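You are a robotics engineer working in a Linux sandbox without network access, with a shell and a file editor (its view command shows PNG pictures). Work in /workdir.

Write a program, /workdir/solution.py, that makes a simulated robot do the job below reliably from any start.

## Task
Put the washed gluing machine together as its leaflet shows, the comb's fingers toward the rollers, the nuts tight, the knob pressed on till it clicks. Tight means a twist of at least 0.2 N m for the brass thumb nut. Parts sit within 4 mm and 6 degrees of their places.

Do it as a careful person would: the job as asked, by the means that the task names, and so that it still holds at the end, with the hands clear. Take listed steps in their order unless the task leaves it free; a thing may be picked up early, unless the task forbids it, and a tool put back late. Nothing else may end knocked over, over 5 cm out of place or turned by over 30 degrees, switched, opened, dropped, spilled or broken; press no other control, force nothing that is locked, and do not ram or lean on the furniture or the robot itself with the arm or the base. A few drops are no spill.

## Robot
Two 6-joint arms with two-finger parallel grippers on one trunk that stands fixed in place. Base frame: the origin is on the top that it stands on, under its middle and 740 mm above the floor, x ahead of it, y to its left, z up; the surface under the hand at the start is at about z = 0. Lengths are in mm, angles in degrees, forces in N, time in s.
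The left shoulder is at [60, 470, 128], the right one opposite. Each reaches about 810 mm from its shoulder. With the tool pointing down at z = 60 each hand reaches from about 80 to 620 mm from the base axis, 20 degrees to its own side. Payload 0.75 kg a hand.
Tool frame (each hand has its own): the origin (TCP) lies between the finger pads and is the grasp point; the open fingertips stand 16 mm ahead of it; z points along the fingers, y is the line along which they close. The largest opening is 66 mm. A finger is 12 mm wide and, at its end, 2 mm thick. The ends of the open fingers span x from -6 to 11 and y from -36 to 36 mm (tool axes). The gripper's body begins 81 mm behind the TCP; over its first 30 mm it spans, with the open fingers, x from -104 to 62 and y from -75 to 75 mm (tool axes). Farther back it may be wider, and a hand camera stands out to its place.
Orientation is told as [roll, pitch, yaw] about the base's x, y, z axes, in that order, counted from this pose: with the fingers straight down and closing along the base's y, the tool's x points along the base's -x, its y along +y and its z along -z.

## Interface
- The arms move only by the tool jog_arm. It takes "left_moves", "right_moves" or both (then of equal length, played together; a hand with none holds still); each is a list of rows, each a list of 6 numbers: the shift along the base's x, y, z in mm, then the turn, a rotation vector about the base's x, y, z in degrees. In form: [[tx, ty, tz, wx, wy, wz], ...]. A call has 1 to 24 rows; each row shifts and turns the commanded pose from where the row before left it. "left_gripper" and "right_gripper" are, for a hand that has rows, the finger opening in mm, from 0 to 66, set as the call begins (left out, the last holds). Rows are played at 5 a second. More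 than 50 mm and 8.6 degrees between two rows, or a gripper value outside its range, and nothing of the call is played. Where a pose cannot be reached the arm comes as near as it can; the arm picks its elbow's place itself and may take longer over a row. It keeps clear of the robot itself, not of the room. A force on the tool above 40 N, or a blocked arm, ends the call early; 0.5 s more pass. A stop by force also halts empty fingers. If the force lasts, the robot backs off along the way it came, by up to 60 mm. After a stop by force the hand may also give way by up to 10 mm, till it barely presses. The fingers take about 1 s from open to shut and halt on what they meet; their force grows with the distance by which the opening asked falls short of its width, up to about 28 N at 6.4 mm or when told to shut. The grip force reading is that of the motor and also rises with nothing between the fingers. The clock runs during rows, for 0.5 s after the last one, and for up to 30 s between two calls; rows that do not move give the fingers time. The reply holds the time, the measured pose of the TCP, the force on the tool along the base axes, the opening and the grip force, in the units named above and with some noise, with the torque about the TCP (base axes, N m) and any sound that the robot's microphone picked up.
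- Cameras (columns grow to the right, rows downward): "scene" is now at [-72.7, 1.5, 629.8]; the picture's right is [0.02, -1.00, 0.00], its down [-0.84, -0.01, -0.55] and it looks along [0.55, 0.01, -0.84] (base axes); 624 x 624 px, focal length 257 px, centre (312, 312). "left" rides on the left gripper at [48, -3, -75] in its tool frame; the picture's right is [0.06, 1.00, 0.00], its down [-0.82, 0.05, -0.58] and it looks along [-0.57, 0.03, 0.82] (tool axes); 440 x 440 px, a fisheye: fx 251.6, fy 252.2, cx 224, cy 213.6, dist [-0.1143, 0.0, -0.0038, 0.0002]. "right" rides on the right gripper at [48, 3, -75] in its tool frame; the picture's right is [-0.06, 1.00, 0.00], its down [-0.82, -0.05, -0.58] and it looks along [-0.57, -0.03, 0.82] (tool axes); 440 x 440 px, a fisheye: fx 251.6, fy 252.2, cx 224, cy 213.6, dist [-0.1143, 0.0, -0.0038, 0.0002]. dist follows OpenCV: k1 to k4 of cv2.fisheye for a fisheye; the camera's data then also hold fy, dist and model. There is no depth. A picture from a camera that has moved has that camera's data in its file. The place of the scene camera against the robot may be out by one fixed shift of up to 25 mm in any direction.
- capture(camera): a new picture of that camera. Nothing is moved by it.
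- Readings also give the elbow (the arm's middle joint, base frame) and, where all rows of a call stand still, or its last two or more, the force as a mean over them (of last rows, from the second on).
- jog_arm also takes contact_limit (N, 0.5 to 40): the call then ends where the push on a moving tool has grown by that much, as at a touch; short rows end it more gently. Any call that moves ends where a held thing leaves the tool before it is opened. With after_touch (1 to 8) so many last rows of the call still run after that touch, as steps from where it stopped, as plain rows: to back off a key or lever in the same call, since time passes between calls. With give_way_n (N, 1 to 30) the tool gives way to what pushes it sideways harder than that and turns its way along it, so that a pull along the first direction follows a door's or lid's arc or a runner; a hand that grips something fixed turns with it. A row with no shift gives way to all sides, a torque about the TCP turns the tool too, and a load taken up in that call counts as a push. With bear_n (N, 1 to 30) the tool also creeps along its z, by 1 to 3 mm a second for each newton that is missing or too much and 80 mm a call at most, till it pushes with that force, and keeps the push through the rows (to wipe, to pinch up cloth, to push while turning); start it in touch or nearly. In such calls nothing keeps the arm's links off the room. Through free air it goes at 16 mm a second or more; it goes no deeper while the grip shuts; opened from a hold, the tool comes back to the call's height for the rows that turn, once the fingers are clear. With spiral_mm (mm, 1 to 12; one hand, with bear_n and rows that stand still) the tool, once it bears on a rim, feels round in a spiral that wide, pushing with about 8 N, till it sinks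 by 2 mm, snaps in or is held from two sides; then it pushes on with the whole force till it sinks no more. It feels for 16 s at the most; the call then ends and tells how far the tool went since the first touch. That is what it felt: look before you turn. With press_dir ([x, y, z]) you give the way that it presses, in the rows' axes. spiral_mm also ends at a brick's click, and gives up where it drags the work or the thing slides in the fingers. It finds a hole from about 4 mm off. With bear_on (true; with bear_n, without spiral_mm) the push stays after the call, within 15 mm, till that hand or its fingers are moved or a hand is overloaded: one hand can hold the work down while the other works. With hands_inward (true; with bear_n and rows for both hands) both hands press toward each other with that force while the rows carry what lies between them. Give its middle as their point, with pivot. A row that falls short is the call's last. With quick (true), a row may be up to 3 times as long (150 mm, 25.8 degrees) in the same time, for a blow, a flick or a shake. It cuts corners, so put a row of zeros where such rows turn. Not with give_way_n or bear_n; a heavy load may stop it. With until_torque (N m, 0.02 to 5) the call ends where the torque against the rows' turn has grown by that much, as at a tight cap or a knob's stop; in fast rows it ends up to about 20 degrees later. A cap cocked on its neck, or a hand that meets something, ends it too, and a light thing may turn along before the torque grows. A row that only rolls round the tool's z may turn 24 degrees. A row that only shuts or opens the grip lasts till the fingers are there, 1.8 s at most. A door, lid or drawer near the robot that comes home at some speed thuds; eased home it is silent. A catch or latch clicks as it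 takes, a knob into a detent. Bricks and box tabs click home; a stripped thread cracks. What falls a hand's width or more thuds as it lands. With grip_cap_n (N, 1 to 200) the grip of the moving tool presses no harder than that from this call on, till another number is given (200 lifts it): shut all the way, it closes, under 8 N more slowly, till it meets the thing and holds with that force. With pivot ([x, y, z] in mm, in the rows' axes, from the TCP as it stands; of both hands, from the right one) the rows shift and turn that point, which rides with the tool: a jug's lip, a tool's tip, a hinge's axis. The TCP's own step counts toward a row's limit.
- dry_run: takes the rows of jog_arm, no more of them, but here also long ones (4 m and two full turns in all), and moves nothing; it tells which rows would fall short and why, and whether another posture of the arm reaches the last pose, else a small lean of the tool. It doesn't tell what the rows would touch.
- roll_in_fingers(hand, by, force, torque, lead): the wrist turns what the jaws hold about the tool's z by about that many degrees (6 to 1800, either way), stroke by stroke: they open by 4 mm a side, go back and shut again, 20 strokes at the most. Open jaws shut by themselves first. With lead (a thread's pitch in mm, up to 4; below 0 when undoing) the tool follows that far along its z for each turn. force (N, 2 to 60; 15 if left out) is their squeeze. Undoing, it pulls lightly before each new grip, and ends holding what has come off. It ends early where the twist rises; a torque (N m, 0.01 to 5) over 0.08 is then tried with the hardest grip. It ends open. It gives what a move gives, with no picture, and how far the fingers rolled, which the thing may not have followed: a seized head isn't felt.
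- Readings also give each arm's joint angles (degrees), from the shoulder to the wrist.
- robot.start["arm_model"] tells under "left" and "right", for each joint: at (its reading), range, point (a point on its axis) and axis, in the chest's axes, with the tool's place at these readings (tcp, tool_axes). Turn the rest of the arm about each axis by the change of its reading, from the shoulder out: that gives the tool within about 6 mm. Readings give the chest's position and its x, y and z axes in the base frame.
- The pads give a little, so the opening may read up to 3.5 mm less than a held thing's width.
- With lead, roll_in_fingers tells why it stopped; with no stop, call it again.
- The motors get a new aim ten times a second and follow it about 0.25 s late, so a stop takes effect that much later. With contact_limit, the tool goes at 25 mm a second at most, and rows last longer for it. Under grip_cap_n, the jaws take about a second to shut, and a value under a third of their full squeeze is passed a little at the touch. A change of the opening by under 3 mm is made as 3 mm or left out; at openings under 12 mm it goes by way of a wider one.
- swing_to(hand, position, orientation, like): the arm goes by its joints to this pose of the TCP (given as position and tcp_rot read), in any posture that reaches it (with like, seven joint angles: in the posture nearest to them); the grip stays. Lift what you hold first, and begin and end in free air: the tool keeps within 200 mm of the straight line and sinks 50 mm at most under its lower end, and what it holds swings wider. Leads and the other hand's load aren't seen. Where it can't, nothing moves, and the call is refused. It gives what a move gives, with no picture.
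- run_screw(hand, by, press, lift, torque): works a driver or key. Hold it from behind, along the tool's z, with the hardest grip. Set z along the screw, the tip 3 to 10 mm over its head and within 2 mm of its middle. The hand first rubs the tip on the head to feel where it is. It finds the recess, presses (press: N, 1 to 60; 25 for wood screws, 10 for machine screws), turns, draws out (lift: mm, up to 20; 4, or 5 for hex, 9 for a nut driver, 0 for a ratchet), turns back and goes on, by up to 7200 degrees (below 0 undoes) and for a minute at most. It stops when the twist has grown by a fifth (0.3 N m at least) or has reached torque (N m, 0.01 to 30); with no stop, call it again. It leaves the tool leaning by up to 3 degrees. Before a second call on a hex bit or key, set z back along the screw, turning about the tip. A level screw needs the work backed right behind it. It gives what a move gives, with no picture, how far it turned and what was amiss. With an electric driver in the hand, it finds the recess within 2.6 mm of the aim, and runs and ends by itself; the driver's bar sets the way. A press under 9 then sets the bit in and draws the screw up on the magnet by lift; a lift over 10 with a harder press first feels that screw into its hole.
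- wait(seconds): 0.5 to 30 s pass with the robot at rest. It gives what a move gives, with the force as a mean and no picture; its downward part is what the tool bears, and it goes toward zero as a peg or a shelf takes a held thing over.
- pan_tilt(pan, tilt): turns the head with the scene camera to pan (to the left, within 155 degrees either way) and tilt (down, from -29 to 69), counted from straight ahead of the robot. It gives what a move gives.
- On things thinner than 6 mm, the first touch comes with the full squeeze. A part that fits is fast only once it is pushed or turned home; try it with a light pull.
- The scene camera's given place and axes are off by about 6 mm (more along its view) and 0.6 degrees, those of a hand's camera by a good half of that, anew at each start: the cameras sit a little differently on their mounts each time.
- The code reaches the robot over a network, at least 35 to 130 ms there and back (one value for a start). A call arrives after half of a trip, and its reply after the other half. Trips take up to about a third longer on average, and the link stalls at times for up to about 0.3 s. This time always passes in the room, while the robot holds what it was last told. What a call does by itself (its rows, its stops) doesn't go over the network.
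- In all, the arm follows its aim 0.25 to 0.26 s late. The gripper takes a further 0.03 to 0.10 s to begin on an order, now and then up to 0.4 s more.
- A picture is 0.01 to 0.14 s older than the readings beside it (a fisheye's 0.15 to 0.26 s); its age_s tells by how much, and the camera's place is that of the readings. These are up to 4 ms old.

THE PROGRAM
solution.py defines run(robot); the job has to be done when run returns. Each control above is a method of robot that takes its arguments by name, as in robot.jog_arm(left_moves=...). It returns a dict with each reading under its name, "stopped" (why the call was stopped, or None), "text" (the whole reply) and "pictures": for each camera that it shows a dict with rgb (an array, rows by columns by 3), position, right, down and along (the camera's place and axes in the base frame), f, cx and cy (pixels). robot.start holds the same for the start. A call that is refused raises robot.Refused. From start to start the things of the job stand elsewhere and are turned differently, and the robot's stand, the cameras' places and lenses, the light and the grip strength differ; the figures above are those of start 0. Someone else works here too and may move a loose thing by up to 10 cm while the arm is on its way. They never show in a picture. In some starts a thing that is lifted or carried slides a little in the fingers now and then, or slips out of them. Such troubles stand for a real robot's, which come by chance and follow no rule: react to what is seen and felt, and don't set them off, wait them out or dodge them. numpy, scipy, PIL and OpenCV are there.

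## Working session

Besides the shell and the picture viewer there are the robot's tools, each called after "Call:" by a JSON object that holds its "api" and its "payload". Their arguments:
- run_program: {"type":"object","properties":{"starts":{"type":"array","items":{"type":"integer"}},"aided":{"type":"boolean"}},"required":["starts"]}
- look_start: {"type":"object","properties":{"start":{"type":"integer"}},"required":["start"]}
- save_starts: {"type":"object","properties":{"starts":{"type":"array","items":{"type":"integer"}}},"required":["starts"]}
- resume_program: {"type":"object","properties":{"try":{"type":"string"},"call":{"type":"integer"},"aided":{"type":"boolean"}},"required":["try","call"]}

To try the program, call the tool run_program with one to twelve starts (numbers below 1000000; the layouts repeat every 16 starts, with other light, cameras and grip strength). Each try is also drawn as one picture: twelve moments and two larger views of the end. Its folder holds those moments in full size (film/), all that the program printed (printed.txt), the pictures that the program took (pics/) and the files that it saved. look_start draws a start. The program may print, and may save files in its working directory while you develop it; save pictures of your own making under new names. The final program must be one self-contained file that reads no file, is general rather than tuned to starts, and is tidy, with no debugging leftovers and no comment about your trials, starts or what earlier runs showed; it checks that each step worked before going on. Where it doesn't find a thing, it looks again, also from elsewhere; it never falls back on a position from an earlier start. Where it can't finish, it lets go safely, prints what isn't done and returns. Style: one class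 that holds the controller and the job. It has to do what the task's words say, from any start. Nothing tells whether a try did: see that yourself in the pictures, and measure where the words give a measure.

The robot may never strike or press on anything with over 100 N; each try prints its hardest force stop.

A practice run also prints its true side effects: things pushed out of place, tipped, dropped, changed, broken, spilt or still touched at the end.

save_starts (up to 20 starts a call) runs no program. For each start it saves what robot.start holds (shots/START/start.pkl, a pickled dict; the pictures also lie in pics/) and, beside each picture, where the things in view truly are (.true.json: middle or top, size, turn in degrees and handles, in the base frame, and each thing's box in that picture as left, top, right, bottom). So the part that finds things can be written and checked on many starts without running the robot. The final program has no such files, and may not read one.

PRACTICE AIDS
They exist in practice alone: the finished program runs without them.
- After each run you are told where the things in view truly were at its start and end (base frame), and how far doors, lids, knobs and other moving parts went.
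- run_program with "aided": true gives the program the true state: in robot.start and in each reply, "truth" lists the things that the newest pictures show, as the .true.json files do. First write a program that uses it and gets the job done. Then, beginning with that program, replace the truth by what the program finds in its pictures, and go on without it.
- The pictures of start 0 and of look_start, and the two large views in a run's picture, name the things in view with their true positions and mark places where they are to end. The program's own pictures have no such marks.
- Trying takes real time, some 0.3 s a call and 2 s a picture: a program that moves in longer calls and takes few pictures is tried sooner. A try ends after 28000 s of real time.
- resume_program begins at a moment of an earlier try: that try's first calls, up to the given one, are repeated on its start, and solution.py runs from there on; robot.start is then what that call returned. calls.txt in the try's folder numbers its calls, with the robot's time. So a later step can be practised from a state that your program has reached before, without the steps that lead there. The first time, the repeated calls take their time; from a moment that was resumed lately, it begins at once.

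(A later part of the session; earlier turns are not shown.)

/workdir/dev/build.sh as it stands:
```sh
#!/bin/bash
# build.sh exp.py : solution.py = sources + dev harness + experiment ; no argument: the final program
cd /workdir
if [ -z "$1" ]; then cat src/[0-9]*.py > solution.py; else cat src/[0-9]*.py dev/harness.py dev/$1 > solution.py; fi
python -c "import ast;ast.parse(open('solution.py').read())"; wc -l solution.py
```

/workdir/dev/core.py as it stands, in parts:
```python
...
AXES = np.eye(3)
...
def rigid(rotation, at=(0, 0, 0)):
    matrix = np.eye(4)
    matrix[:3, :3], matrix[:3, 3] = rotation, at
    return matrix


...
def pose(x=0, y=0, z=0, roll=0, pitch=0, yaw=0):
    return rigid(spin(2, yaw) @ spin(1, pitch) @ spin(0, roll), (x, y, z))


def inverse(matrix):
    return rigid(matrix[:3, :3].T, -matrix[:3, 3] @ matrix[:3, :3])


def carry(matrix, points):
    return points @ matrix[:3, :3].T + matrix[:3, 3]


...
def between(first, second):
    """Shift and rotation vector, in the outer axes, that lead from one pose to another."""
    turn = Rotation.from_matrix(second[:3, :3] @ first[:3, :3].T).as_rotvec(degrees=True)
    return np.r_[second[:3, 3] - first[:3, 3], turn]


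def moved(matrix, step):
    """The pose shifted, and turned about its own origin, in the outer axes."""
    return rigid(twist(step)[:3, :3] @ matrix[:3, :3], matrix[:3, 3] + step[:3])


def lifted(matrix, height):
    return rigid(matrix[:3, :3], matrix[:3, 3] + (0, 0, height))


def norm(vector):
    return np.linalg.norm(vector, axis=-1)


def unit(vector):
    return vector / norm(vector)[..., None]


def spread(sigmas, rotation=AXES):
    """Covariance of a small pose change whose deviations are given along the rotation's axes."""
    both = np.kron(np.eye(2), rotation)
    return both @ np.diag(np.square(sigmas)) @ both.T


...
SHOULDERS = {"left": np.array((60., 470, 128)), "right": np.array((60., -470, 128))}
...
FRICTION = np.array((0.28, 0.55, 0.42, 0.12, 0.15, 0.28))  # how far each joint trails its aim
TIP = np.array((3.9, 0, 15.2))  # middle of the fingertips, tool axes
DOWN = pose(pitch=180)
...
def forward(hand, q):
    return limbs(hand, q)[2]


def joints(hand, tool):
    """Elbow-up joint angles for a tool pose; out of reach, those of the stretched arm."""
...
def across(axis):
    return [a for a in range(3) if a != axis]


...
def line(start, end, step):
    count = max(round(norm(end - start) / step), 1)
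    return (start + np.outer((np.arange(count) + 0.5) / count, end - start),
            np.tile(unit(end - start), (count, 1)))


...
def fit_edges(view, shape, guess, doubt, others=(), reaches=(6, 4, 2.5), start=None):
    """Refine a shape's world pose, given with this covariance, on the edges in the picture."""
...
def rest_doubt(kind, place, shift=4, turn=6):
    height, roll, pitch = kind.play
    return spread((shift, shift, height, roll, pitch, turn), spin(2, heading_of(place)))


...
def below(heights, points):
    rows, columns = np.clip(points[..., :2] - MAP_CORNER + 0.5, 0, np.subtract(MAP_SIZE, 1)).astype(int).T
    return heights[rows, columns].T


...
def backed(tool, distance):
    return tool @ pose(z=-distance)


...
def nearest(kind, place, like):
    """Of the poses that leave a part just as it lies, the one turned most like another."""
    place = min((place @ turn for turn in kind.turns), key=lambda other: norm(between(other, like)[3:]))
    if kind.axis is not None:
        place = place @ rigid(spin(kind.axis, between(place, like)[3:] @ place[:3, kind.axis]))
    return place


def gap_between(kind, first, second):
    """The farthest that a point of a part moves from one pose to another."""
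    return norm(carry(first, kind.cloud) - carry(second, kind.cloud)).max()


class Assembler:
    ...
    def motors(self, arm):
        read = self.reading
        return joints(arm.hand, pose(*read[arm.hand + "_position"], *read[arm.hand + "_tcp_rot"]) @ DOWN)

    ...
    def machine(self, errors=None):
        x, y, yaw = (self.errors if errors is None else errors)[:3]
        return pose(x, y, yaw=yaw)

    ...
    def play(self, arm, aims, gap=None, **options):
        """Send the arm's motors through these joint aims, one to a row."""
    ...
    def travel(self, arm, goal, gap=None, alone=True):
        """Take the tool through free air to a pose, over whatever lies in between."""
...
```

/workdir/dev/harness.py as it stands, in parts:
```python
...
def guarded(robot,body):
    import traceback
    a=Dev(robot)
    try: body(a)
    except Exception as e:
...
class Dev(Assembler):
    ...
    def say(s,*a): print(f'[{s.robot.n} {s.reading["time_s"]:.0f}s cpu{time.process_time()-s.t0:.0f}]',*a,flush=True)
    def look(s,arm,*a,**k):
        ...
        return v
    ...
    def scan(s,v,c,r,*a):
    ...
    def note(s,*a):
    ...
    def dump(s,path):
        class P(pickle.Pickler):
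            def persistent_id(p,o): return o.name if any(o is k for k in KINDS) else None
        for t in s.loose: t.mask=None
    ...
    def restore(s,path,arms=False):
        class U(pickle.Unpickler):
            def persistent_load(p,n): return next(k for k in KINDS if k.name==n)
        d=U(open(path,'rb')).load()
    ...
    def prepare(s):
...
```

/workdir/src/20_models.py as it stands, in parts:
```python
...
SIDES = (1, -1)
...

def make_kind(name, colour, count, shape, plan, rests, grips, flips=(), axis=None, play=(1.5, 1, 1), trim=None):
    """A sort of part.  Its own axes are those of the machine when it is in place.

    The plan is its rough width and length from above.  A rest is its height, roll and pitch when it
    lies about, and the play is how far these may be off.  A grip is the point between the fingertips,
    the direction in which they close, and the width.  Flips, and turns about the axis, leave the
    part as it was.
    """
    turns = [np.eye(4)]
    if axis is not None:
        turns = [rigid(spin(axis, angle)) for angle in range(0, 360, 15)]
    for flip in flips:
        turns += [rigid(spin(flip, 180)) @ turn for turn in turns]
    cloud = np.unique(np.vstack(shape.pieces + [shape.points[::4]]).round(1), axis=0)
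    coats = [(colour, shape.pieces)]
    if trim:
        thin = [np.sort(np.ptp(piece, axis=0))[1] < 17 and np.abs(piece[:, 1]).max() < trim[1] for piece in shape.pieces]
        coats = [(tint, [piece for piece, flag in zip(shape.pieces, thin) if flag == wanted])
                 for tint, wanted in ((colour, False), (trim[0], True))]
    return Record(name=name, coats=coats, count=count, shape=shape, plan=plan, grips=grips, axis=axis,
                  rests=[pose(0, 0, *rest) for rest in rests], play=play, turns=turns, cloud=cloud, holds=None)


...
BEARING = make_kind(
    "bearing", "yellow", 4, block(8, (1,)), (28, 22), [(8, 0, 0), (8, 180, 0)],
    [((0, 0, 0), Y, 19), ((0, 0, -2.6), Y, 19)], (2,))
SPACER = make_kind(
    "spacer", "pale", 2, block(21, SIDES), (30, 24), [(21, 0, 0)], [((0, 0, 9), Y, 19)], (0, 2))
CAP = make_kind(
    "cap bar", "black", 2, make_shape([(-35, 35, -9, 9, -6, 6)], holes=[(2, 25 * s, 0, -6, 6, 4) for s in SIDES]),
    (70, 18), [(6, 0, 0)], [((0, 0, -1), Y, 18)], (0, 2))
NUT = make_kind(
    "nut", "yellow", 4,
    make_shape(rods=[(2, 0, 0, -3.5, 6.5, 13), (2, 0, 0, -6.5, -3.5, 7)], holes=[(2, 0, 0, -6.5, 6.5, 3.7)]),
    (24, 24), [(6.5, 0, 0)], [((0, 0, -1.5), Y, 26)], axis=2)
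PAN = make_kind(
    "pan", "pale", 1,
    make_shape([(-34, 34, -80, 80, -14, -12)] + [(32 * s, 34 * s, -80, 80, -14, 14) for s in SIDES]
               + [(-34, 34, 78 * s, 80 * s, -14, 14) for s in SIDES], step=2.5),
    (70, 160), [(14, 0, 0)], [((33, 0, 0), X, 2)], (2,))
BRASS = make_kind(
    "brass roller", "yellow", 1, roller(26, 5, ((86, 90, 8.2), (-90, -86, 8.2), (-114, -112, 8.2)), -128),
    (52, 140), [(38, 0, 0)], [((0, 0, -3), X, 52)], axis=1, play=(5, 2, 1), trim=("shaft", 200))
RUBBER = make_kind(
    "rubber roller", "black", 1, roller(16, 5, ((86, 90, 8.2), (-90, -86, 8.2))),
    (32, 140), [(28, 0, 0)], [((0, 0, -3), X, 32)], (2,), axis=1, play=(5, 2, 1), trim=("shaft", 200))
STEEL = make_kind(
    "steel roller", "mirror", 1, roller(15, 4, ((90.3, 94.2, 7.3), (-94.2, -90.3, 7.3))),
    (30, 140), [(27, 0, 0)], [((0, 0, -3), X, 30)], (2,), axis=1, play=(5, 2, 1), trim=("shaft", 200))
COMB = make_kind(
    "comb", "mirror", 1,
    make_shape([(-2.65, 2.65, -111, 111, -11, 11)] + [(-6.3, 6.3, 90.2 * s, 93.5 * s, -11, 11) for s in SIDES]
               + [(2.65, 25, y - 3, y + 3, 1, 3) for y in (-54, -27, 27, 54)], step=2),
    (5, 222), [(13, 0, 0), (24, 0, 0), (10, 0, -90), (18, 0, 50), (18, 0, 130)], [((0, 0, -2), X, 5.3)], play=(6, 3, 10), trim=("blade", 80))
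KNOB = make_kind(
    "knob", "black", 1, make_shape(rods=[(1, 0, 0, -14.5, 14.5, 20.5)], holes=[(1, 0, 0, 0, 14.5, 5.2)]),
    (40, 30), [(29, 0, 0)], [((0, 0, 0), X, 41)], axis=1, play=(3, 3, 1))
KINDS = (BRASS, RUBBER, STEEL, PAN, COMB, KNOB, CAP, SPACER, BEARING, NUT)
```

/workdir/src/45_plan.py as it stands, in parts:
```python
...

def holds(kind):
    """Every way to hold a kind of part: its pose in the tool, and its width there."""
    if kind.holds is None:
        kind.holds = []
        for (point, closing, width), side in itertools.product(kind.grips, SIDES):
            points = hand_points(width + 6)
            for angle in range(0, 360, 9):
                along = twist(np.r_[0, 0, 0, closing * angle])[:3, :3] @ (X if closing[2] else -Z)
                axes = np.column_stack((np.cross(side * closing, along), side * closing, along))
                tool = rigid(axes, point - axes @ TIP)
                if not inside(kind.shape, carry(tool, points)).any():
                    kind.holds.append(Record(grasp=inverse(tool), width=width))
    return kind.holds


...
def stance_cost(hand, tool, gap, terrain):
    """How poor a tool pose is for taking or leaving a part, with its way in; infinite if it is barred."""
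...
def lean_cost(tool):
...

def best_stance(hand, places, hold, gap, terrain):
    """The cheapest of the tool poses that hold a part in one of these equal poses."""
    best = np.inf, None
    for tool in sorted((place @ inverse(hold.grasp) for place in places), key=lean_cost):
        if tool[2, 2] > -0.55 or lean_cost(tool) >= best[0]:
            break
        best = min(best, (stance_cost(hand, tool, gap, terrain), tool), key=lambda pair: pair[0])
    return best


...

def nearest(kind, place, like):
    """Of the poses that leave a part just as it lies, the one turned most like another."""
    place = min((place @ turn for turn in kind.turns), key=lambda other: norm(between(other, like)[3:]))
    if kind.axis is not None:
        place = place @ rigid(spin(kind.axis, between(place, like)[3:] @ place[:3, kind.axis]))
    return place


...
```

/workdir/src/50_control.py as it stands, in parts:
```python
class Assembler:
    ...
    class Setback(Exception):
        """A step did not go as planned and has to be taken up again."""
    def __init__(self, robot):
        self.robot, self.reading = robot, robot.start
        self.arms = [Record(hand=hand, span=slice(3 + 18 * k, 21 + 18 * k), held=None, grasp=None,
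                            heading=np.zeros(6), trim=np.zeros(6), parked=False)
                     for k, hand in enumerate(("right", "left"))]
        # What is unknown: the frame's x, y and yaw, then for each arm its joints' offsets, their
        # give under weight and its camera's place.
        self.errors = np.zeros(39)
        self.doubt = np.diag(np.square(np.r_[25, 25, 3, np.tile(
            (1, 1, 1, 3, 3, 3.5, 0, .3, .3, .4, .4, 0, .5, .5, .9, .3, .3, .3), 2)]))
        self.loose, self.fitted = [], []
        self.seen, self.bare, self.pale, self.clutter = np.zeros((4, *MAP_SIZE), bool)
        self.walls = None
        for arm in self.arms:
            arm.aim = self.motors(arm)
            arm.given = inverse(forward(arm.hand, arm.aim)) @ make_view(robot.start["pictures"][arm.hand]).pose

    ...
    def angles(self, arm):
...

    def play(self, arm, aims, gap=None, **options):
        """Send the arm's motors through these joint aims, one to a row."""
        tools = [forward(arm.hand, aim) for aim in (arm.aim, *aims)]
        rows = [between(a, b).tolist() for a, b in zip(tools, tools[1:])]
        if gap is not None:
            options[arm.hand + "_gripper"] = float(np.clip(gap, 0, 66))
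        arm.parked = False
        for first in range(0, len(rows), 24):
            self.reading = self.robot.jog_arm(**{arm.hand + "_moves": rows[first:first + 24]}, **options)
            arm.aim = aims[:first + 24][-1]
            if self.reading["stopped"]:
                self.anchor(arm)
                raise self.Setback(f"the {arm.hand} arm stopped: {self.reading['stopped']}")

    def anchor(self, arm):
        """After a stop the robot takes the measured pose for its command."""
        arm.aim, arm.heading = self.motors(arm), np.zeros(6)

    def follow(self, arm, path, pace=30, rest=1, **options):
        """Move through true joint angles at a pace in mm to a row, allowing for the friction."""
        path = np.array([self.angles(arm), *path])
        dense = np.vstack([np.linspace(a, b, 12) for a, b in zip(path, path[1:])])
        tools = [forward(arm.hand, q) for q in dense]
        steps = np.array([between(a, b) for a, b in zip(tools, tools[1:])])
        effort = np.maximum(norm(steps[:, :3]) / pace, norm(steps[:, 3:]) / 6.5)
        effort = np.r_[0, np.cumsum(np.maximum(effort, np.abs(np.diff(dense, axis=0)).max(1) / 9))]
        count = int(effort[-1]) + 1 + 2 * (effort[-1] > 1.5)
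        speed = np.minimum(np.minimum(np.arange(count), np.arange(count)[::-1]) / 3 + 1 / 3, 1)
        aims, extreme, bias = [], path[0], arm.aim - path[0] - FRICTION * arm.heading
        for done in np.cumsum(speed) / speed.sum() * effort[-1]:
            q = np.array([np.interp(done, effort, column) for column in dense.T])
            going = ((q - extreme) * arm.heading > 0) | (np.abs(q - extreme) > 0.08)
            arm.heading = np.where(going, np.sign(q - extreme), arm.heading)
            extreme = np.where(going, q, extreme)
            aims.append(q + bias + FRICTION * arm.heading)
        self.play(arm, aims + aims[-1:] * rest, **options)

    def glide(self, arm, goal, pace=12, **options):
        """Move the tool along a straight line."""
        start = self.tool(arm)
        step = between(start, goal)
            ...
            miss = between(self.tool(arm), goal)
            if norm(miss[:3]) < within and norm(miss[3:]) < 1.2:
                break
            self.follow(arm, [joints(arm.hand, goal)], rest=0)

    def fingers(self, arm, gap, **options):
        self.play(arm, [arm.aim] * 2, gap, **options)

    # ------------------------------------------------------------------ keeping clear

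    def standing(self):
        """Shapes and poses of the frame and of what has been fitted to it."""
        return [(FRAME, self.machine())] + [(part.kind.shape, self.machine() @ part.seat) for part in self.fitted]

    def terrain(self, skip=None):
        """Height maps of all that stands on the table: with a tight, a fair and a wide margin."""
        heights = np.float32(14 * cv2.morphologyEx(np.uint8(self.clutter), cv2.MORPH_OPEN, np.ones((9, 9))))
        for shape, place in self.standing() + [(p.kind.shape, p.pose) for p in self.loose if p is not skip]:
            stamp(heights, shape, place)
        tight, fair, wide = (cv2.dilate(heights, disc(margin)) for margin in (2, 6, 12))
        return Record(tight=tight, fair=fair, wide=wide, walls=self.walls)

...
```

```bash
cd /workdir; cat > dev/e_id.py <<'EOF'
def body(a):
    a.prepare(); rng=np.random.default_rng(1)
    for arm,T in ((a.arms[0],pose(0,-100,175)),(a.arms[0],pose(-130,-30,90,pitch=15)),(a.arms[1],pose(0,100,175,yaw=180,pitch=-10))):
        a.travel(arm,a.machine()@T@DOWN)
        base=forward(arm.hand,arm.aim); out=np.r_[unit((base[:3,3]-SHOULDERS[arm.hand])[:2]),0]; side=np.cross(Z,out)
        def go(offs): a.play(arm,[joints(arm.hand,moved(base,np.r_[o,0,0,0])) for o in offs]); return between(base,forward(arm.hand,a.motors(arm)))
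        for name,way in (('A',[12*Z-5*out+6*side]*2+[12*Z,8*Z,4*Z,0*Z]),('B',[12*Z+6*side,12*Z+6*side,8*Z,4*Z,0*Z]),('C',[12*Z]*2+[8*Z,4*Z,0*Z])):
            R=[];S=[]
            for k in range(9):
                d=np.r_[rng.uniform(-1.5,1.5,2),0]
                p=go([d+w for w in way]); R.append(p-np.r_[d,0,0,0])
                S.append(go([d-4*Z,d-8*Z,d-12*Z])-p)
            R=np.array(R)[1:];S=np.array(S)[1:]
            a.say(arm.hand,name,'mean',R.mean(0),'sd',R.std(0),'sink',S.mean(0)[:3],S.std(0)[:3])
def run(robot): guarded(robot,body)
EOF
dev/build.sh e_id.py
```

```text
1294 solution.py
```

Call:
{"api": "run_program", "payload": {"starts": [19,22]}}

```text
start 19: the program ran to its end; ended at 249 s after 168 calls; force stops 0; side effects: none; picture: runs/017_start19/film.png
truly, at the start (base frame, mm): 
truly, at the end (base frame, mm): 
[20 31s cpu0] right A mean [-1.39  0.29  1.70  0.21 -0.27  0.33] sd [0.34 0.41 0.98 0.11 0.06 0.03] sink [ -0.16  -0.39 -11.43] [0.27 0.66 0.74]
[38 56s cpu0] right B mean [-1.10  0.78 -0.36 -0.09 -0.09  0.30] sd [0.49 0.50 1.80 0.20 0.17 0.01] sink [ -0.09  -0.20 -10.03] [0.42 0.60 0.88]
[56 81s cpu0] right C mean [-0.23  0.52 -1.67 -0.27  0.02  0.33] sd [0.73 1.03 1.00 0.16 0.11 0.08] sink [-0.33 -0.49 -9.71] [0.32 0.57 1.07]
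[75 110s cpu1] right A mean [-1.07 -0.87  2.15 -0.05 -0.57 -0.09] sd [0.59 0.47 0.44 0.07 0.04 0.05] sink [  0.65   0.13 -11.61] [0.21 0.51 0.44]
[93 135s cpu1] right B mean [-0.65 -0.97  1.00 -0.18 -0.51 -0.08] sd [0.51 0.71 0.36 0.04 0.00 0.05] sink [  0.41  -0.31 -10.45] [0.44 0.65 0.59]
[111 160s cpu1] right C mean [ 0.43 -1.68  0.08 -0.24 -0.47  0.01] sd [0.71 0.36 0.79 0.11 0.04 0.11] sink [ 0.42  0.13 -9.20] [0.22 0.31 0.91]
[132 199s cpu1] left A mean [ 2.79  0.87 -2.67  1.14  1.57  0.26] sd [0.51 0.41 1.80 0.19 0.12 0.04] sink [ -0.38   0.30 -13.83] [0.36 0.41 1.10]
[150 224s cpu1] left B mean [ 2.05  0.92 -4.12  1.25  1.66  0.20] sd [0.25 0.42 1.08 0.14 0.10 0.02] sink [ -0.11  -0.22 -11.59] [0.28 0.55 1.16]
[168 249s cpu1] left C mean [ 1.05 -0.13 -4.62  1.36  1.69  0.18] sd [0.58 0.34 2.05 0.22 0.12 0.12] sink [ -0.28   0.17 -13.21] [0.35 0.36 1.13]

start 22: the program ran to its end; ended at 254 s after 168 calls; force stops 0; side effects: none; picture: runs/017_start22/film.png
truly, at the start (base frame, mm): 
truly, at the end (base frame, mm): 
[20 33s cpu0] right A mean [-2.54  1.01  3.16  0.50 -0.32  0.17] sd [0.22 0.27 0.79 0.07 0.04 0.03] sink [ -0.17  -0.10 -10.70] [0.25 0.32 0.74]
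[38 58s cpu0] right B mean [-2.51  1.38  1.37  0.34 -0.21  0.14] sd [0.23 0.27 2.02 0.23 0.15 0.05] sink [ -0.16  -0.04 -10.25] [0.26 0.33 0.97]
[56 84s cpu0] right C mean [-1.44  1.14  1.11  0.27 -0.17  0.23] sd [0.69 0.66 1.35 0.16 0.06 0.04] sink [ -0.36  -0.44 -10.59] [0.27 0.37 0.69]
[75 114s cpu1] right A mean [-2.98 -0.53  3.90  0.36 -0.74 -0.08] sd [0.24 0.29 0.46 0.08 0.03 0.06] sink [  0.18   0.03 -11.52] [0.14 0.45 0.69]
[93 139s cpu1] right B mean [-3.45 -1.09 -0.66 -0.22 -0.55 -0.05] sd [0.28 0.28 0.92 0.12 0.03 0.02] sink [ 0.50  0.31 -7.17] [0.26 0.34 0.86]
[111 164s cpu1] right C mean [-2.60 -1.35 -0.91 -0.16 -0.58  0.18] sd [0.75 0.20 0.82 0.10 0.05 0.07] sink [ 0.36  0.18 -6.75] [0.13 0.25 0.54]
[132 204s cpu1] left A mean [1.50 2.91 5.09 1.73 1.23 0.13] sd [0.25 0.11 1.42 0.13 0.11 0.03] sink [ -0.32  -0.11 -11.49] [0.23 0.14 0.68]
[150 229s cpu1] left B mean [1.90 3.04 4.19 1.79 1.31 0.02] sd [0.27 0.34 0.82 0.09 0.10 0.04] sink [ -0.48  -0.06 -11.39] [0.12 0.31 0.31]
[168 254s cpu1] left C mean [ 0.61  1.73  3.39  1.90  1.32 -0.04] sd [0.50 0.39 2.03 0.18 0.15 0.09] sink [ -0.49   0.20 -11.57] [0.28 0.39 0.92]
```

```bash
cd /workdir; cat runs/017_*/printed.txt
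```

```text
[20 31s cpu0] right A mean [-1.39  0.29  1.70  0.21 -0.27  0.33] sd [0.34 0.41 0.98 0.11 0.06 0.03] sink [ -0.16  -0.39 -11.43] [0.27 0.66 0.74]
[38 56s cpu0] right B mean [-1.10  0.78 -0.36 -0.09 -0.09  0.30] sd [0.49 0.50 1.80 0.20 0.17 0.01] sink [ -0.09  -0.20 -10.03] [0.42 0.60 0.88]
[56 81s cpu0] right C mean [-0.23  0.52 -1.67 -0.27  0.02  0.33] sd [0.73 1.03 1.00 0.16 0.11 0.08] sink [-0.33 -0.49 -9.71] [0.32 0.57 1.07]
[75 110s cpu1] right A mean [-1.07 -0.87  2.15 -0.05 -0.57 -0.09] sd [0.59 0.47 0.44 0.07 0.04 0.05] sink [  0.65   0.13 -11.61] [0.21 0.51 0.44]
[93 135s cpu1] right B mean [-0.65 -0.97  1.00 -0.18 -0.51 -0.08] sd [0.51 0.71 0.36 0.04 0.00 0.05] sink [  0.41  -0.31 -10.45] [0.44 0.65 0.59]
[111 160s cpu1] right C mean [ 0.43 -1.68  0.08 -0.24 -0.47  0.01] sd [0.71 0.36 0.79 0.11 0.04 0.11] sink [ 0.42  0.13 -9.20] [0.22 0.31 0.91]
[132 199s cpu1] left A mean [ 2.79  0.87 -2.67  1.14  1.57  0.26] sd [0.51 0.41 1.80 0.19 0.12 0.04] sink [ -0.38   0.30 -13.83] [0.36 0.41 1.10]
[150 224s cpu1] left B mean [ 2.05  0.92 -4.12  1.25  1.66  0.20] sd [0.25 0.42 1.08 0.14 0.10 0.02] sink [ -0.11  -0.22 -11.59] [0.28 0.55 1.16]
[168 249s cpu1] left C mean [ 1.05 -0.13 -4.62  1.36  1.69  0.18] sd [0.58 0.34 2.05 0.22 0.12 0.12] sink [ -0.28   0.17 -13.21] [0.35 0.36 1.13]
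[20 33s cpu0] right A mean [-2.54  1.01  3.16  0.50 -0.32  0.17] sd [0.22 0.27 0.79 0.07 0.04 0.03] sink [ -0.17  -0.10 -10.70] [0.25 0.32 0.74]
[38 58s cpu0] right B mean [-2.51  1.38  1.37  0.34 -0.21  0.14] sd [0.23 0.27 2.02 0.23 0.15 0.05] sink [ -0.16  -0.04 -10.25] [0.26 0.33 0.97]
[56 84s cpu0] right C mean [-1.44  1.14  1.11  0.27 -0.17  0.23] sd [0.69 0.66 1.35 0.16 0.06 0.04] sink [ -0.36  -0.44 -10.59] [0.27 0.37 0.69]
[75 114s cpu1] right A mean [-2.98 -0.53  3.90  0.36 -0.74 -0.08] sd [0.24 0.29 0.46 0.08 0.03 0.06] sink [  0.18   0.03 -11.52] [0.14 0.45 0.69]
[93 139s cpu1] right B mean [-3.45 -1.09 -0.66 -0.22 -0.55 -0.05] sd [0.28 0.28 0.92 0.12 0.03 0.02] sink [ 0.50  0.31 -7.17] [0.26 0.34 0.86]
[111 164s cpu1] right C mean [-2.60 -1.35 -0.91 -0.16 -0.58  0.18] sd [0.75 0.20 0.82 0.10 0.05 0.07] sink [ 0.36  0.18 -6.75] [0.13 0.25 0.54]
[132 204s cpu1] left A mean [1.50 2.91 5.09 1.73 1.23 0.13] sd [0.25 0.11 1.42 0.13 0.11 0.03] sink [ -0.32  -0.11 -11.49] [0.23 0.14 0.68]
[150 229s cpu1] left B mean [1.90 3.04 4.19 1.79 1.31 0.02] sd [0.27 0.34 0.82 0.09 0.10 0.04] sink [ -0.48  -0.06 -11.39] [0.12 0.31 0.31]
[168 254s cpu1] left C mean [ 0.61  1.73  3.39  1.90  1.32 -0.04] sd [0.50 0.39 2.03 0.18 0.15 0.09] sink [ -0.49   0.20 -11.57] [0.28 0.39 0.92]
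```

```bash
cd /workdir
python - <<'EOF'
import re
p='/workdir/src/50_control.py'; s=open(p).read()
a=s.index('    def play(self'); b=s.index('    # ------------------------------------------------------------------ keeping clear')
new='''    def play(self, arm, aims, gap=None, **options):
        """Send the arm's motors through these joint aims, one to a row."""
        tools = [forward(arm.hand, aim) for aim in (arm.aim, *aims)]
        rows = [between(a, b).tolist() for a, b in zip(tools, tools[1:])]
        if gap is not None:
            options[arm.hand + "_gripper"] = float(np.clip(gap, 0, 66))
        arm.parked = False
        for first in range(0, len(rows), 24):
            self.reading = self.robot.jog_arm(**{arm.hand + "_moves": rows[first:first + 24]}, **options)
            for aim in aims[first:first + 24]:
                arm.aim, arm.slack = aim, np.clip(arm.slack + aim - arm.aim, -FRICTION, FRICTION)
            if self.reading["stopped"]:
                self.anchor(arm)
                raise self.Setback(f"the {arm.hand} arm stopped: {self.reading['stopped']}")

    def anchor(self, arm):
        """After a stop the robot takes the measured pose for its command."""
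        arm.aim, arm.slack = self.motors(arm), np.zeros(6)

    def follow(self, arm, path, pace=30, rest=1, **options):
        """From free air, move through true joint angles at a pace in mm to a row, allowing for friction."""
        path = np.array([self.angles(arm), *path])
        dense = np.vstack([np.linspace(a, b, 12) for a, b in zip(path, path[1:])])
        tools = [forward(arm.hand, q) for q in dense]
        steps = np.array([between(a, b) for a, b in zip(tools, tools[1:])])
        effort = np.maximum(norm(steps[:, :3]) / pace, norm(steps[:, 3:]) / 6.5)
        effort = np.r_[0, np.cumsum(np.maximum(effort, np.abs(np.diff(dense, axis=0)).max(1) / 9))]
        count = int(effort[-1]) + 1 + 2 * (effort[-1] > 1.5)
        speed = np.minimum(np.minimum(np.arange(count), np.arange(count)[::-1]) / 3 + 1 / 3, 1)
        aims, last, slack = [], path[0], arm.slack
        for done in np.cumsum(speed) / speed.sum() * effort[-1]:
            q = np.array([np.interp(done, effort, column) for column in dense.T])
            last, slack = q, np.clip(slack + 4 * (q - last), -FRICTION, FRICTION)
            aims.append(q - path[0] + arm.aim - arm.slack + slack)
        self.play(arm, aims + aims[-1:] * rest, **options)

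    def glide(self, arm, goal, pace=12, **options):
        """Move the tool along a straight line."""
        start = self.tool(arm)
        step = between(start, goal)
        shares = np.linspace(0, 1, int(norm(step[:3]) / 15) + 2)[1:]
        self.follow(arm, [joints(arm.hand, moved(start, step * share)) for share in shares], pace, **options)

    def trace(self, arm, offsets, **options):
        """Take the command, unturned, through these offsets from where it is."""
        command = forward(arm.hand, arm.aim)
        self.play(arm, [joints(arm.hand, rigid(command[:3, :3], command[:3, 3] + offset))
                        for offset in offsets], **options)

    def shift(self, arm, offset, pace=5, **options):
        count = int(norm(offset) / pace) + 1
        self.trace(arm, np.outer(np.arange(1, count + 1) / count, offset), **options)

    def line_up(self, arm, goal, point, back, within=0.6, first=None):
        """Bring a point of the tool to where a pose has it, ready to go on straight against 'back'.

        Each try comes in by the same loop, which takes up the joints' slack in the same way, so
        that what it misses by can be made good in the next.
        """
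        out = unit((goal[:3, 3] - SHOULDERS[arm.hand]) * (1, 1, 0))
        loop = np.outer((12, 12, 12, 12, 8, 4, 0), back) + np.outer((0, 1, 1, 0, 0, 0, 0), 6 * np.cross(Z, out) - 7 * out)
        for attempt in range(5):
            miss = carry(goal, point) - carry(self.tool(arm), point)
            turn = between(self.tool(arm), goal)[3:]
            if attempt and norm(np.cross(miss, back)) < within + 0.1 * attempt and abs(miss @ back) < 2.5:
                break
            if attempt == 0 and first is not None:
                miss = first
            command = forward(arm.hand, arm.aim)
            if attempt == 1 and norm(turn) > 0.7:
                command = moved(command, np.r_[carry(command, point) - carry(moved(command, np.r_[0, 0, 0, turn]), point), turn])
            self.play(arm, [joints(arm.hand, moved(command, np.r_[miss + offset, 0, 0, 0])) for offset in loop])
        self.note('line_up', attempt, miss, turn)

    def fingers(self, arm, gap, **options):
        self.play(arm, [arm.aim] * 2, gap, **options)

'''
s=s[:a]+new+s[b:]
s=s.replace("heading=np.zeros(6), trim","slack=np.zeros(6), trim")
open(p,'w').write(s)

p='/workdir/src/45_plan.py'; s=open(p).read()
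a=s.index('def best_stance'); b=s.index('def nearest')
new='''def make_site(kind, place, spare, terrain, lean=57):
    """A pose in which a part may be taken or left, with this much spare opening and lean of the tool."""
    places = np.array([place @ turn for turn in kind.turns])
    tools = [sorted((tool for tool in places @ inverse(hold.grasp) if -tool[2, 2] > math.cos(math.radians(lean))),
                    key=lean_cost) for hold in holds(kind)]
    return Record(kind=kind, place=place, spare=spare, terrain=terrain, tools=tools, known={},
                  bounds=np.array([lean_cost(options[0]) if options else np.inf for options in tools]))


def best_stance(site, hand, k):
    """Cost and tool pose of the best way for a hand to be at a site in one of the holds."""
    if (hand, k) not in site.known:
        best, gap = (np.inf, None), min(holds(site.kind)[k].width + site.spare, 66)
        for tool in site.tools[k]:
            if lean_cost(tool) < best[0] - 0.01:
                best = min(best, (stance_cost(hand, tool, gap, site.terrain), tool), key=lambda pair: pair[0])
        site.known[hand, k] = best
    return site.known[hand, k]


def plan_move(start, end, limit=np.inf):
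    """The best way to carry a part from one site to another without letting go; its cost may be infinite."""
    best, bounds = Record(cost=limit, hand=None), start.bounds + end.bounds
    for k, hand in itertools.product(np.argsort(bounds), SHOULDERS):
        if bounds[k] >= best.cost:
            break
        first, pick = best_stance(start, hand, k)
        if first + end.bounds[k] < best.cost:
            second, place = best_stance(end, hand, k)
            if first + second < best.cost:
                hold = holds(start.kind)[k]
                best = Record(cost=first + second, hand=hand, hold=hold, pick=pick, place=place @ hold.grasp, end=end)
    return best if best.hand else Record(cost=np.inf)


def free_spots(kind, terrain, near):
    """A few places on the bare table that have room for a part and are close to all these points."""
    spots = np.stack(np.meshgrid(np.arange(60, 560, 10), np.arange(-450, 450, 10)), -1).reshape(-1, 2)
    spare = below(terrain.space, spots) - max(kind.plan) / 2 * (0.5 if max(kind.plan) > 100 else 1)
    costs = np.max([norm(spots - point[:2]) for point in near], 0) - 3 * np.minimum(spare, 40)
    costs[spare < 14] = np.inf
    chosen = []
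    while len(chosen) < 4 and costs.min() < np.inf:
        chosen.append(spots[costs.argmin()])
        costs[norm(spots - chosen[-1]) < 70] = np.inf
    return chosen


def stopovers(kind, rest, terrain, near):
    """Sites on the table where a part may be set down in this rest."""
    for spot in free_spots(kind, terrain, near):
        for yaw in (0,) if kind.axis == 2 and abs(rest[2, 2]) > 0.9 else range(0, 360, 30):
            place = pose(*spot, yaw=yaw) @ rest
            if below(terrain.space, carry(place, kind.cloud)).min() > 14:
                yield make_site(kind, place, 12, terrain)


def plan_route(start, goal):
    """The first move of the best way to a goal: straight there, or by a stop on the table."""
    def tilt(place):
        return min(norm((place @ turn)[2, :3] - goal.place[2, :3]) for turn in kind.turns)

    kind, best = start.kind, plan_move(start, goal)
    for rest in sorted(kind.stands, key=tilt):
        if best.cost <= DETOUR + 10 or tilt(rest) > max(tilt(start.place) - 0.3, 0.1):
            break
        for site in stopovers(kind, rest, start.terrain, SHOULDERS.values()):
            onward = plan_move(site, goal, best.cost - DETOUR).cost if tilt(rest) < 0.1 else 100 * tilt(rest)
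            first = plan_move(start, site, best.cost - DETOUR - onward) if onward < best.cost else best
            if first.cost + DETOUR + onward < best.cost:
                best, best.cost = first, first.cost + DETOUR + onward
    return best


'''
s=s[:a]+new+s[b:]
s=s.replace("def holds(kind):","DETOUR = 14  # the cost of setting a part down on its way\n\n\ndef holds(kind):")
open(p,'w').write(s)
EOF
grep -n "stands" src/*.py | head
```

```text
src/45_plan.py:109:    for rest in sorted(kind.stands, key=tilt):
src/50_control.py:131:        """Height maps of all that stands on the table: with a tight, a fair and a wide margin."""
```

```bash
cd /workdir; python - <<'EOF'
p='/workdir/src/20_models.py'; s=open(p).read()
s=s.replace('''def make_kind(name, colour, count, shape, plan, rests, grips, flips=(), axis=None, play=(1.5, 1, 1), trim=None):''','''def make_kind(name, colour, count, shape, plan, rests, grips, flips=(), axis=None, play=(1.5, 1, 1), trim=None, stands=None):''')
s=s.replace('''rests=[pose(0, 0, *rest) for rest in rests], play''','''rests=[pose(0, 0, *rest) for rest in rests], stands=[pose(0, 0, *rest) for rest in stands or rests], play''')
s=s.replace('''[((0, 0, 0), Y, 19), ((0, 0, -2.6), Y, 19)], (2,))''','''[((0, 0, 0), Y, 19), ((0, 0, -2.6), Y, 19)], (2,), stands=[(8, 0, 0), (8, 180, 0), (16, 0, 90)])''')
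s=s.replace('''[((0, 0, -3), X, 52)], axis=1, play=(5, 2, 1), trim=("shaft", 200))''','''[((0, 0, -3), X, 52)], axis=1, play=(5, 2, 1), trim=("shaft", 200), stands=[(26, 0, 0)])''')
s=s.replace('''[((0, 0, -3), X, 32)], (2,), axis=1, play=(5, 2, 1), trim=("shaft", 200))''','''[((0, 0, -3), X, 32)], (2,), axis=1, play=(5, 2, 1), trim=("shaft", 200), stands=[(16, 0, 0)])''')
s=s.replace('''[((0, 0, -3), X, 30)], (2,), axis=1, play=(5, 2, 1), trim=("shaft", 200))''','''[((0, 0, -3), X, 30)], (2,), axis=1, play=(5, 2, 1), trim=("shaft", 200), stands=[(15, 0, 0)])''')
s=s.replace('''[((0, 0, -2), X, 5.3)], play=(6, 3, 10), trim=("blade", 80))''','''[((0, 0, -2), X, 5.3), ((10, 0, 2), Y, 60)], play=(6, 3, 10), trim=("blade", 80), stands=[(11, 0, 0), (6.3, 0, -90)])''')
s=s.replace('''[((0, 0, 0), X, 41)], axis=1, play=(3, 3, 1))''','''[((0, 0, -3), X, 41)], axis=1, play=(3, 3, 1), stands=[(20.5, 0, 0)])''')
s=s.replace("[((0, 0, -1.5), Y, 26)], axis=2)","[((-3, 0, -4), Y, 26)], axis=2)")
s+='''

def make_step(kind, seat, gate, back=Z, nudge=(0, 0, 0), drop=0, lean=57):
    """A part and its seat in the machine.  It goes in against 'back' and may catch at the gate, so
    far short of its seat.  It is nudged that way once it is in, and let go this far short."""
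    return Record(kind=kind, seat=seat, gate=gate, back=back, nudge=np.array(nudge), drop=drop, lean=lean)


STEPS = (  # in the leaflet's order
    [make_step(BEARING, pose(0, 100 * s, 42.3), 75.3, nudge=(0, 4 * s, 0)) for s in SIDES]
    + [make_step(PAN, pose(0, 0, 21.3), 4), make_step(BRASS, pose(0, 0, 50.3), 8.2),
       make_step(COMB, pose(-46, 0, 65.3), 18), make_step(STEEL, pose(42, 0, 50.3), 29.3, drop=15)]
    + [make_step(SPACER, pose(0, 100 * s, 71.3), 59.3, nudge=(0, 4 * s, 0)) for s in SIDES]
    + [make_step(RUBBER, pose(0, 0, 92.3), 8.2)]
    + [make_step(BEARING, pose(0, 100 * s, 100.3, roll=180), 17.3) for s in SIDES]
    + [make_step(CAP, pose(0, 100 * s, 115.6), 22.4) for s in SIDES]
    + [make_step(NUT, pose(x, 100 * s, 128.1), 10.4, lean=3) for s in SIDES for x in (25, -25)]
    + [make_step(KNOB, pose(0, -128.5, 50.3), 14, back=-Y)])
'''
open(p,'w').write(s)

p='/workdir/src/50_control.py'; s=open(p).read()
s=s.replace('''        return Record(tight=tight, fair=fair, wide=wide, walls=self.walls)''','''        bare = cv2.morphologyEx(np.uint8(self.bare), cv2.MORPH_CLOSE, np.ones((15, 15)))
        space = cv2.distanceTransform(np.uint8(bare & (heights == 0) & (self.walls > 70)), cv2.DIST_L2, 5)
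        return Record(tight=tight, fair=fair, wide=wide, walls=self.walls, space=space)''')
open(p,'w').write(s)

open('/workdir/src/60_handle.py','w').write('''
    # ------------------------------------------------------------------ taking and leaving parts

    def take(self, part, plan):
        """Pick a part up as planned, after a close look at where it lies now."""
        kind, grasp, width = part.kind, plan.hold.grasp, plan.hold.width
        arm = next(arm for arm in self.arms if arm.hand == plan.hand)
        self.travel(arm, backed(plan.pick, 50), min(width + 12, 66))
        view, place = self.look(arm), plan.pick @ grasp
        fits = [fit for fit in self.scan(view, place[:3, 3], 70) if fit.kind is kind]
        self.note('scan', [(round(f.quality, 2), between(place, nearest(kind, f.pose, place))) for f in fits])
        places = [nearest(kind, fit.pose, place) for fit in fits]
        place = next((other for other in places if gap_between(kind, place, other) < 16), place)
        for distance in (22, 16):
            fit = fit_edges(view, kind.shape, place, rest_doubt(kind, place, 3, 4), self.standing())
            self.note('refit', fit.score, between(place, fit.pose))
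            if fit.score < 0.4:
                raise self.Setback(f"the {kind.name} does not lie where it was seen")
            place = nearest(kind, fit.pose, place)
            goal = place @ inverse(grasp)
            if distance > 16:
                self.glide(arm, backed(goal, distance))
                view = self.look(arm)
        self.line_up(arm, backed(goal, 16), TIP, -goal[:3, 2], 0.9)
        for least in (0, 1.5):
            depth = between(self.tool(arm), goal)[:3] @ goal[:3, 2]
            if depth > least:
                self.shift(arm, depth * goal[:3, 2])
        found = inverse(self.tool(arm)) @ place
        self.note('miss', between(found, grasp))
        self.fingers(arm, 0)
        self.note('gap', self.gap(arm))
        if not width - 4.5 < self.gap(arm) < width + 2:
            raise self.Setback(f"the fingers did not close on the {kind.name}")
        self.loose = [other for other in self.loose if other.kind is not kind
                      or norm(other.pose[:3, 3] - place[:3, 3]) > 20]
        arm.held, arm.width = kind, width
        arm.grasp = pose(found[0, 3] - grasp[0, 3], 0, found[2, 3] - grasp[2, 3]) @ grasp
        self.shift(arm, 60 * Z, 8)
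        self.watch(arm)
        return arm

    def watch(self, arm):
        """Look, and find how the part sits in the fingers."""
        view = self.look(arm)
        guess = view.tool @ arm.grasp
        pinch = view.tool[:3, :3] @ (TIP - arm.grasp[:3, 3])
        doubt = spread((2, 0.8, 2, 1 if arm.width > 10 else 4, 4, 1), view.tool[:3, :3])
        lever = np.eye(6)
        lever[:3, 3:] = np.radians(np.cross(AXES, pinch))
        fit = fit_edges(view, arm.held.shape, guess, lever @ doubt @ lever.T, self.standing())
        grasp = nearest(arm.held, inverse(view.tool) @ fit.pose, arm.grasp)
        self.note('hold %.2f %d' % (fit.score, fit.length), between(arm.grasp, grasp), 'frame %.2f %d' % (view.fit.score, view.fit.length))
        arm.grasp = grasp
        return view

    def carried(self, arm):
        return self.tool(arm) @ arm.grasp

    def let_go(self, arm):
        """Open the fingers a little and draw them off upward."""
        self.fingers(arm, arm.width + 6)
        arm.held = None
        self.shift(arm, 45 * Z, 8)

    def set_down(self, arm, place):
        """Leave the part on the table, to be taken anew."""
        kind = arm.held
        self.travel(arm, lifted(place, 45) @ inverse(arm.grasp))
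        self.watch(arm)
        self.glide(arm, lifted(place, 12) @ inverse(arm.grasp))
        self.shift(arm, -Z * (carry(self.carried(arm), kind.cloud)[:, 2].min() + 4), 3)
        self.note('set', between(place, self.carried(arm)))
        place = rigid(place[:3, :3], np.r_[self.carried(arm)[:2, 3], place[2, 3]])
        self.let_go(arm)
        self.loose.append(Record(kind=kind, pose=place, quality=1.1, shown=1, scale=1))
        self.scan(self.look(arm), place[:3, 3], 70)

    def fetch(self, step):
        """Get the part for a step into a hand in a hold that suits its seat.  Gives the arm and the seat."""
        kind = step.kind
        for _ in range(5):
            seat = self.machine() @ step.seat
            goal = make_site(kind, moved(seat, np.r_[step.drop * step.back, 0, 0, 0]), 5, self.terrain(), step.lean)
            starts = [(part, make_site(kind, part.pose, 12, self.terrain(part))) for part in self.loose if part.kind is kind]
            plan = Record(cost=np.inf)
            for planner, enough in ((plan_move, DETOUR + 10), (plan_route, np.inf)):
                for candidate, start in starts:
                    option = planner(start, goal)
                    if option.cost < plan.cost:
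                        plan, part = option, candidate
                if plan.cost < enough:
                    break
            else:
                raise self.Setback(f"no {kind.name} is seen within reach")
            self.note('PLAN', kind.name, plan.hand, plan.cost, plan.end is goal, part.pose[:3, 3], 'tool z', plan.pick[:3, 2], 'x', plan.pick[:3, 0])
            arm = self.take(part, plan)
            if plan.end is goal:
                return arm, nearest(kind, step.seat, inverse(self.machine()) @ plan.place)
            self.set_down(arm, plan.place)
        raise self.Setback(f"the {kind.name} cannot be got into a good hold")

    # ------------------------------------------------------------------ fitting parts

    def shortfall(self, arm, step, seat):
        """By how much the part's highest corner stands off its place."""
        place = inverse(self.machine()) @ self.carried(arm)
        cloud = step.kind.cloud
        return ((carry(place, cloud) - carry(nearest(step.kind, seat, place), cloud)) @ step.back).max()

    def over(self, arm, step, seat, height, offset=np.zeros(3)):
        """The tool's pose with the part this far short of its seat."""
        return self.machine() @ moved(seat, np.r_[height * step.back + offset, 0, 0, 0]) @ inverse(arm.grasp)

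    def peck(self, arm, step, seat, offset, first):
        """Line the part up just short of the gate and try it.  Gives the way back."""
        cloud = step.kind.cloud @ seat[:3, :3].T
        foot = carry(arm.grasp, (cloud @ step.back).min() * step.back @ seat[:3, :3])
        self.line_up(arm, self.over(arm, step, seat, step.gate + 4.5, offset), foot, step.back, first=first)
        depth = (carry(self.tool(arm), foot) - carry(self.over(arm, step, seat, step.gate - 8), foot)) @ step.back
        self.shift(arm, -depth * step.back, 3.5)
        return depth * step.back

    def insert(self, arm, step, seat):
        """Get the part past its gate, by trying it at spots round where it is seen to go."""
        self.travel(arm, self.over(arm, step, seat, max(step.gate + 30, 150 - seat[2, 3]) if step.back[2] else step.gate + 25))
        self.watch(arm)
        self.glide(arm, self.over(arm, step, seat, step.gate + 9))
        self.watch(arm)
        back = None
        for k in range(14):
            turn = math.radians(137.5 * k + 90)
            offset = 0.55 * math.sqrt(max(k - 1, 0)) * np.array((math.cos(turn), math.sin(turn))) @ AXES[across(abs(step.back).argmax())]
            back = self.peck(arm, step, seat, offset, back)
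            self.watch(arm)
            self.note('PECK', k, offset, between(self.machine() @ seat, self.carried(arm)), 'short', self.shortfall(arm, step, seat) - step.gate, self.reading[arm.hand + '_contact_force'])
            if self.shortfall(arm, step, seat) < step.gate - 4:
                return
        raise self.Setback(f"the {step.kind.name} does not go in")

    def lower(self, arm, step, seat):
        """Bring the part home from its gate."""
        for _ in range(4):
            short = self.shortfall(arm, step, seat) - step.drop
            if short < 2:
                return
            self.shift(arm, -step.back * (short + (0 if step.drop else 2)), 6)
            self.watch(arm)
            self.note('LOW', between(self.machine() @ seat, self.carried(arm)), 'short', self.shortfall(arm, step, seat), self.reading[arm.hand + '_contact_force'])
        raise self.Setback(f"the {step.kind.name} does not go home")

    def check(self, arm, step, seat):
        """See that the part sits in its place."""
        view, place = self.look(arm), self.machine() @ seat
        fit = fit_edges(view, step.kind.shape, place, spread((2, 2, 3, 2, 2, 2)), self.standing())
        self.note('CHECK', fit.score, fit.length, between(place, fit.pose))

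    def fit(self, step):
        arm, seat = self.fetch(step)
        self.insert(arm, step, seat)
        self.lower(arm, step, seat)
        if step.nudge.any():
            self.shift(arm, step.nudge)
        self.let_go(arm)
        self.check(arm, step, seat)
        self.fitted.append(step)
''')
p='/workdir/dev/harness.py'; s=open(p).read()
s=s.replace("def persistent_id(p,o): return o.name if any(o is k for k in KINDS) else None","def persistent_id(p,o): return o.name if any(o is k for k in KINDS) else next((i for i,t in enumerate(STEPS) if t is o),None)")
s=s.replace("def persistent_load(p,n): return next(k for k in KINDS if k.name==n)","def persistent_load(p,n): return STEPS[n] if isinstance(n,int) else next(k for k in KINDS if k.name==n)")
open(p,'w').write(s)
open('/workdir/dev/e_job.py','w').write('''def body(a):
    a.prepare(); a.say(a.count())
    for k,step in enumerate(STEPS[:13]):
        a.tag=step.kind.name; a.note('=====',k,step.kind.name)
        a.fit(step); a.dump(f'ck{k+1}.pkl'); a.note('DONE',k+1,'call',a.robot.n)
    a.say('done')
def run(robot): guarded(robot,body)
''')
EOF
cat > dev/t_plan2.py <<'EOF'
from lib import *
exec(open('/workdir/dev/harness.py').read())
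import pickle
for S in sys.argv[1:]:
    a=Dev.__new__(Dev); a.arms=[Record(),Record()]; a.restore(f'/workdir/cache/{S}.pkl'); print(S,a.machine()[:2,3],a.count())
    for step in STEPS:
        t0=time.time(); kind=step.kind; seat=a.machine()@step.seat
        goal=make_site(kind, moved(seat, np.r_[step.drop * step.back, 0, 0, 0]), 5, a.terrain(), step.lean)
        starts=[(p,make_site(kind,p.pose,12,a.terrain(p))) for p in a.loose if p.kind is kind]
        opts=[(plan_move(s,goal),p) for p,s in starts]; pl,p=min(opts,key=lambda o:o[0].cost)
        if pl.cost>DETOUR+10: opts=[(plan_route(s,goal),p) for p,s in starts]; pl,p=min(opts,key=lambda o:o[0].cost)
        print(' ',kind.name[:6],p.pose[:3,3].round(),'%.1f'%pl.cost,*((pl.hand,'direct' if pl.end is goal else pl.place[:2,3].round(),pl.pick[:3,2].round(1),(pl.place@inverse(pl.hold.grasp))[:3,2].round(1)) if pl.cost<np.inf else ()),'%.1fs'%(time.time()-t0))
        a.loose=[q for q in a.loose if q is not p]; a.fitted.append(step)
EOF
cd dev; python t_plan2.py 19 22 2>&1 | sed 's/\.00//g'
```

```text
19 [297.23 -45.59] complete
  bearin [ 110 -229    8] 2.8 right direct [-0 -0.20 -1] [ 0.20  0 -1] 0.7s
  bearin [163 -55   8] 2.8 right direct [-0.10 -0.10 -1] [ 0.20  0 -1] 0.5s
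  pan [471 -47  13] 0.6 right direct [ 0.10  0.10 -1] [ 0 -0.20 -1] 0.2s
  brass  [163 219  34] 0.7 left direct [ 0 -0.10 -1] [ 0 -0.20 -1] 0.2s
  comb [405 225   6] 34.0 left [ 60 170] [-0.70 -0.30 -0.70] [-0.60 -0.40 -0.70] 0.6s
  steel  [289 255  22] inf 6.1s
  spacer [ 270 -300   21] 2.2 right direct [-0  0.20 -1] [ 0.20  0 -1] 0.4s
  spacer [ 135 -296   21] 1.0 right direct [ 0 -0 -1] [ 0  0 -1] 0.2s
  rubber [230 239  24] 0.7 left direct [-0  0.10 -1] [ 0 -0.20 -1] 0.2s
  bearin [ 244 -364    8] 16.5 right [150   0] [ 0  0 -1] [-0 -0 -1] 4.5s
  bearin [ 186 -325    8] 7.5 right direct [-0  0 -1] [ 0 -0 -1] 0.5s
  cap ba [ 622 -342    5] 3.9 right direct [ 0.10  0.30 -0.90] [ 0.30  0 -1] 0.4s
  cap ba [ 377 -319    5] 0.2 right direct [-0 -0 -1] [-0 -0 -1] 0.2s
  nut [ 106 -109    6] 3.4 left direct [ 0 -0 -1] [ 0  0 -1] 1.1s
  nut [ 257 -420    6] inf 7.5s
  nut [ 397 -212    6] inf 5.3s
  nut [ 306 -197    6] inf 2.9s
  knob [ 453 -315   27] 3.0 right direct [-0.10  0.20 -1] [-0  0.30 -1] 0.4s
22 [299.87   1.48] complete
  bearin [179  50   8] 2.8 left direct [-0.20  0 -1] [-0.20  0 -1] 0.8s
  bearin [ 213 -329    8] 2.8 right direct [-0.10  0.10 -1] [-0.20  0 -1] 0.5s
  pan [454  52   8] 3.0 left direct [ 0.20 -0.10 -1] [-0 -0.20 -1] 0.2s
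  brass  [188 240  35] 0.0 left direct [ 0 -0 -1] [ 0  0 -1] 0.1s
  comb [405 330   2] 31.5 left [ 60 180] [-0.70 -0.10 -0.70] [-0.60 -0.40 -0.70] 0.5s
  steel  [316 257  25] inf 7.1s
  spacer [ 257 -400   21] 18.3 right direct [-0.50 -0.20 -0.80] [ 0.60 -0 -0.80] 0.5s
  spacer [ 242 -174   21] 1.0 right direct [ 0 -0 -1] [ 0  0 -1] 0.2s
  rubber [257 250  24] 0.0 left direct [-0  0 -1] [ 0  0 -1] 0.1s
  bearin [ 153 -233    8] 16.5 right [170 -60] [-0 -0 -1] [-0 -0 -1] 4.4s
  bearin [ 303 -350    8] 2.5 right direct [ 0 -0 -1] [-0 -0 -1] 0.2s
  cap ba [ 431 -304    6] 14.0 right [150  90] [ 0 -0 -1] [-0 -0 -1] 1.7s
  cap ba [ 579 -279    5] 0.9 right direct [ 0.10  0.10 -1] [-0.20  0 -1] 0.2s
  nut [142   2   6] 3.1 left direct [ 0 -0 -1] [ 0  0 -1] 1.1s
  nut [432 -82   6] 20.1 right [140  70] [-0 -0 -1] [ 0  0 -1] 6.6s
  nut [ 450 -376    6] inf 5.4s
  nut [ 183 -158    6] inf 3.2s
  knob [ 457 -188   28] 7.4 right direct [ 0.10  0.30 -0.90] [ 0  0.30 -1] 0.7s
```

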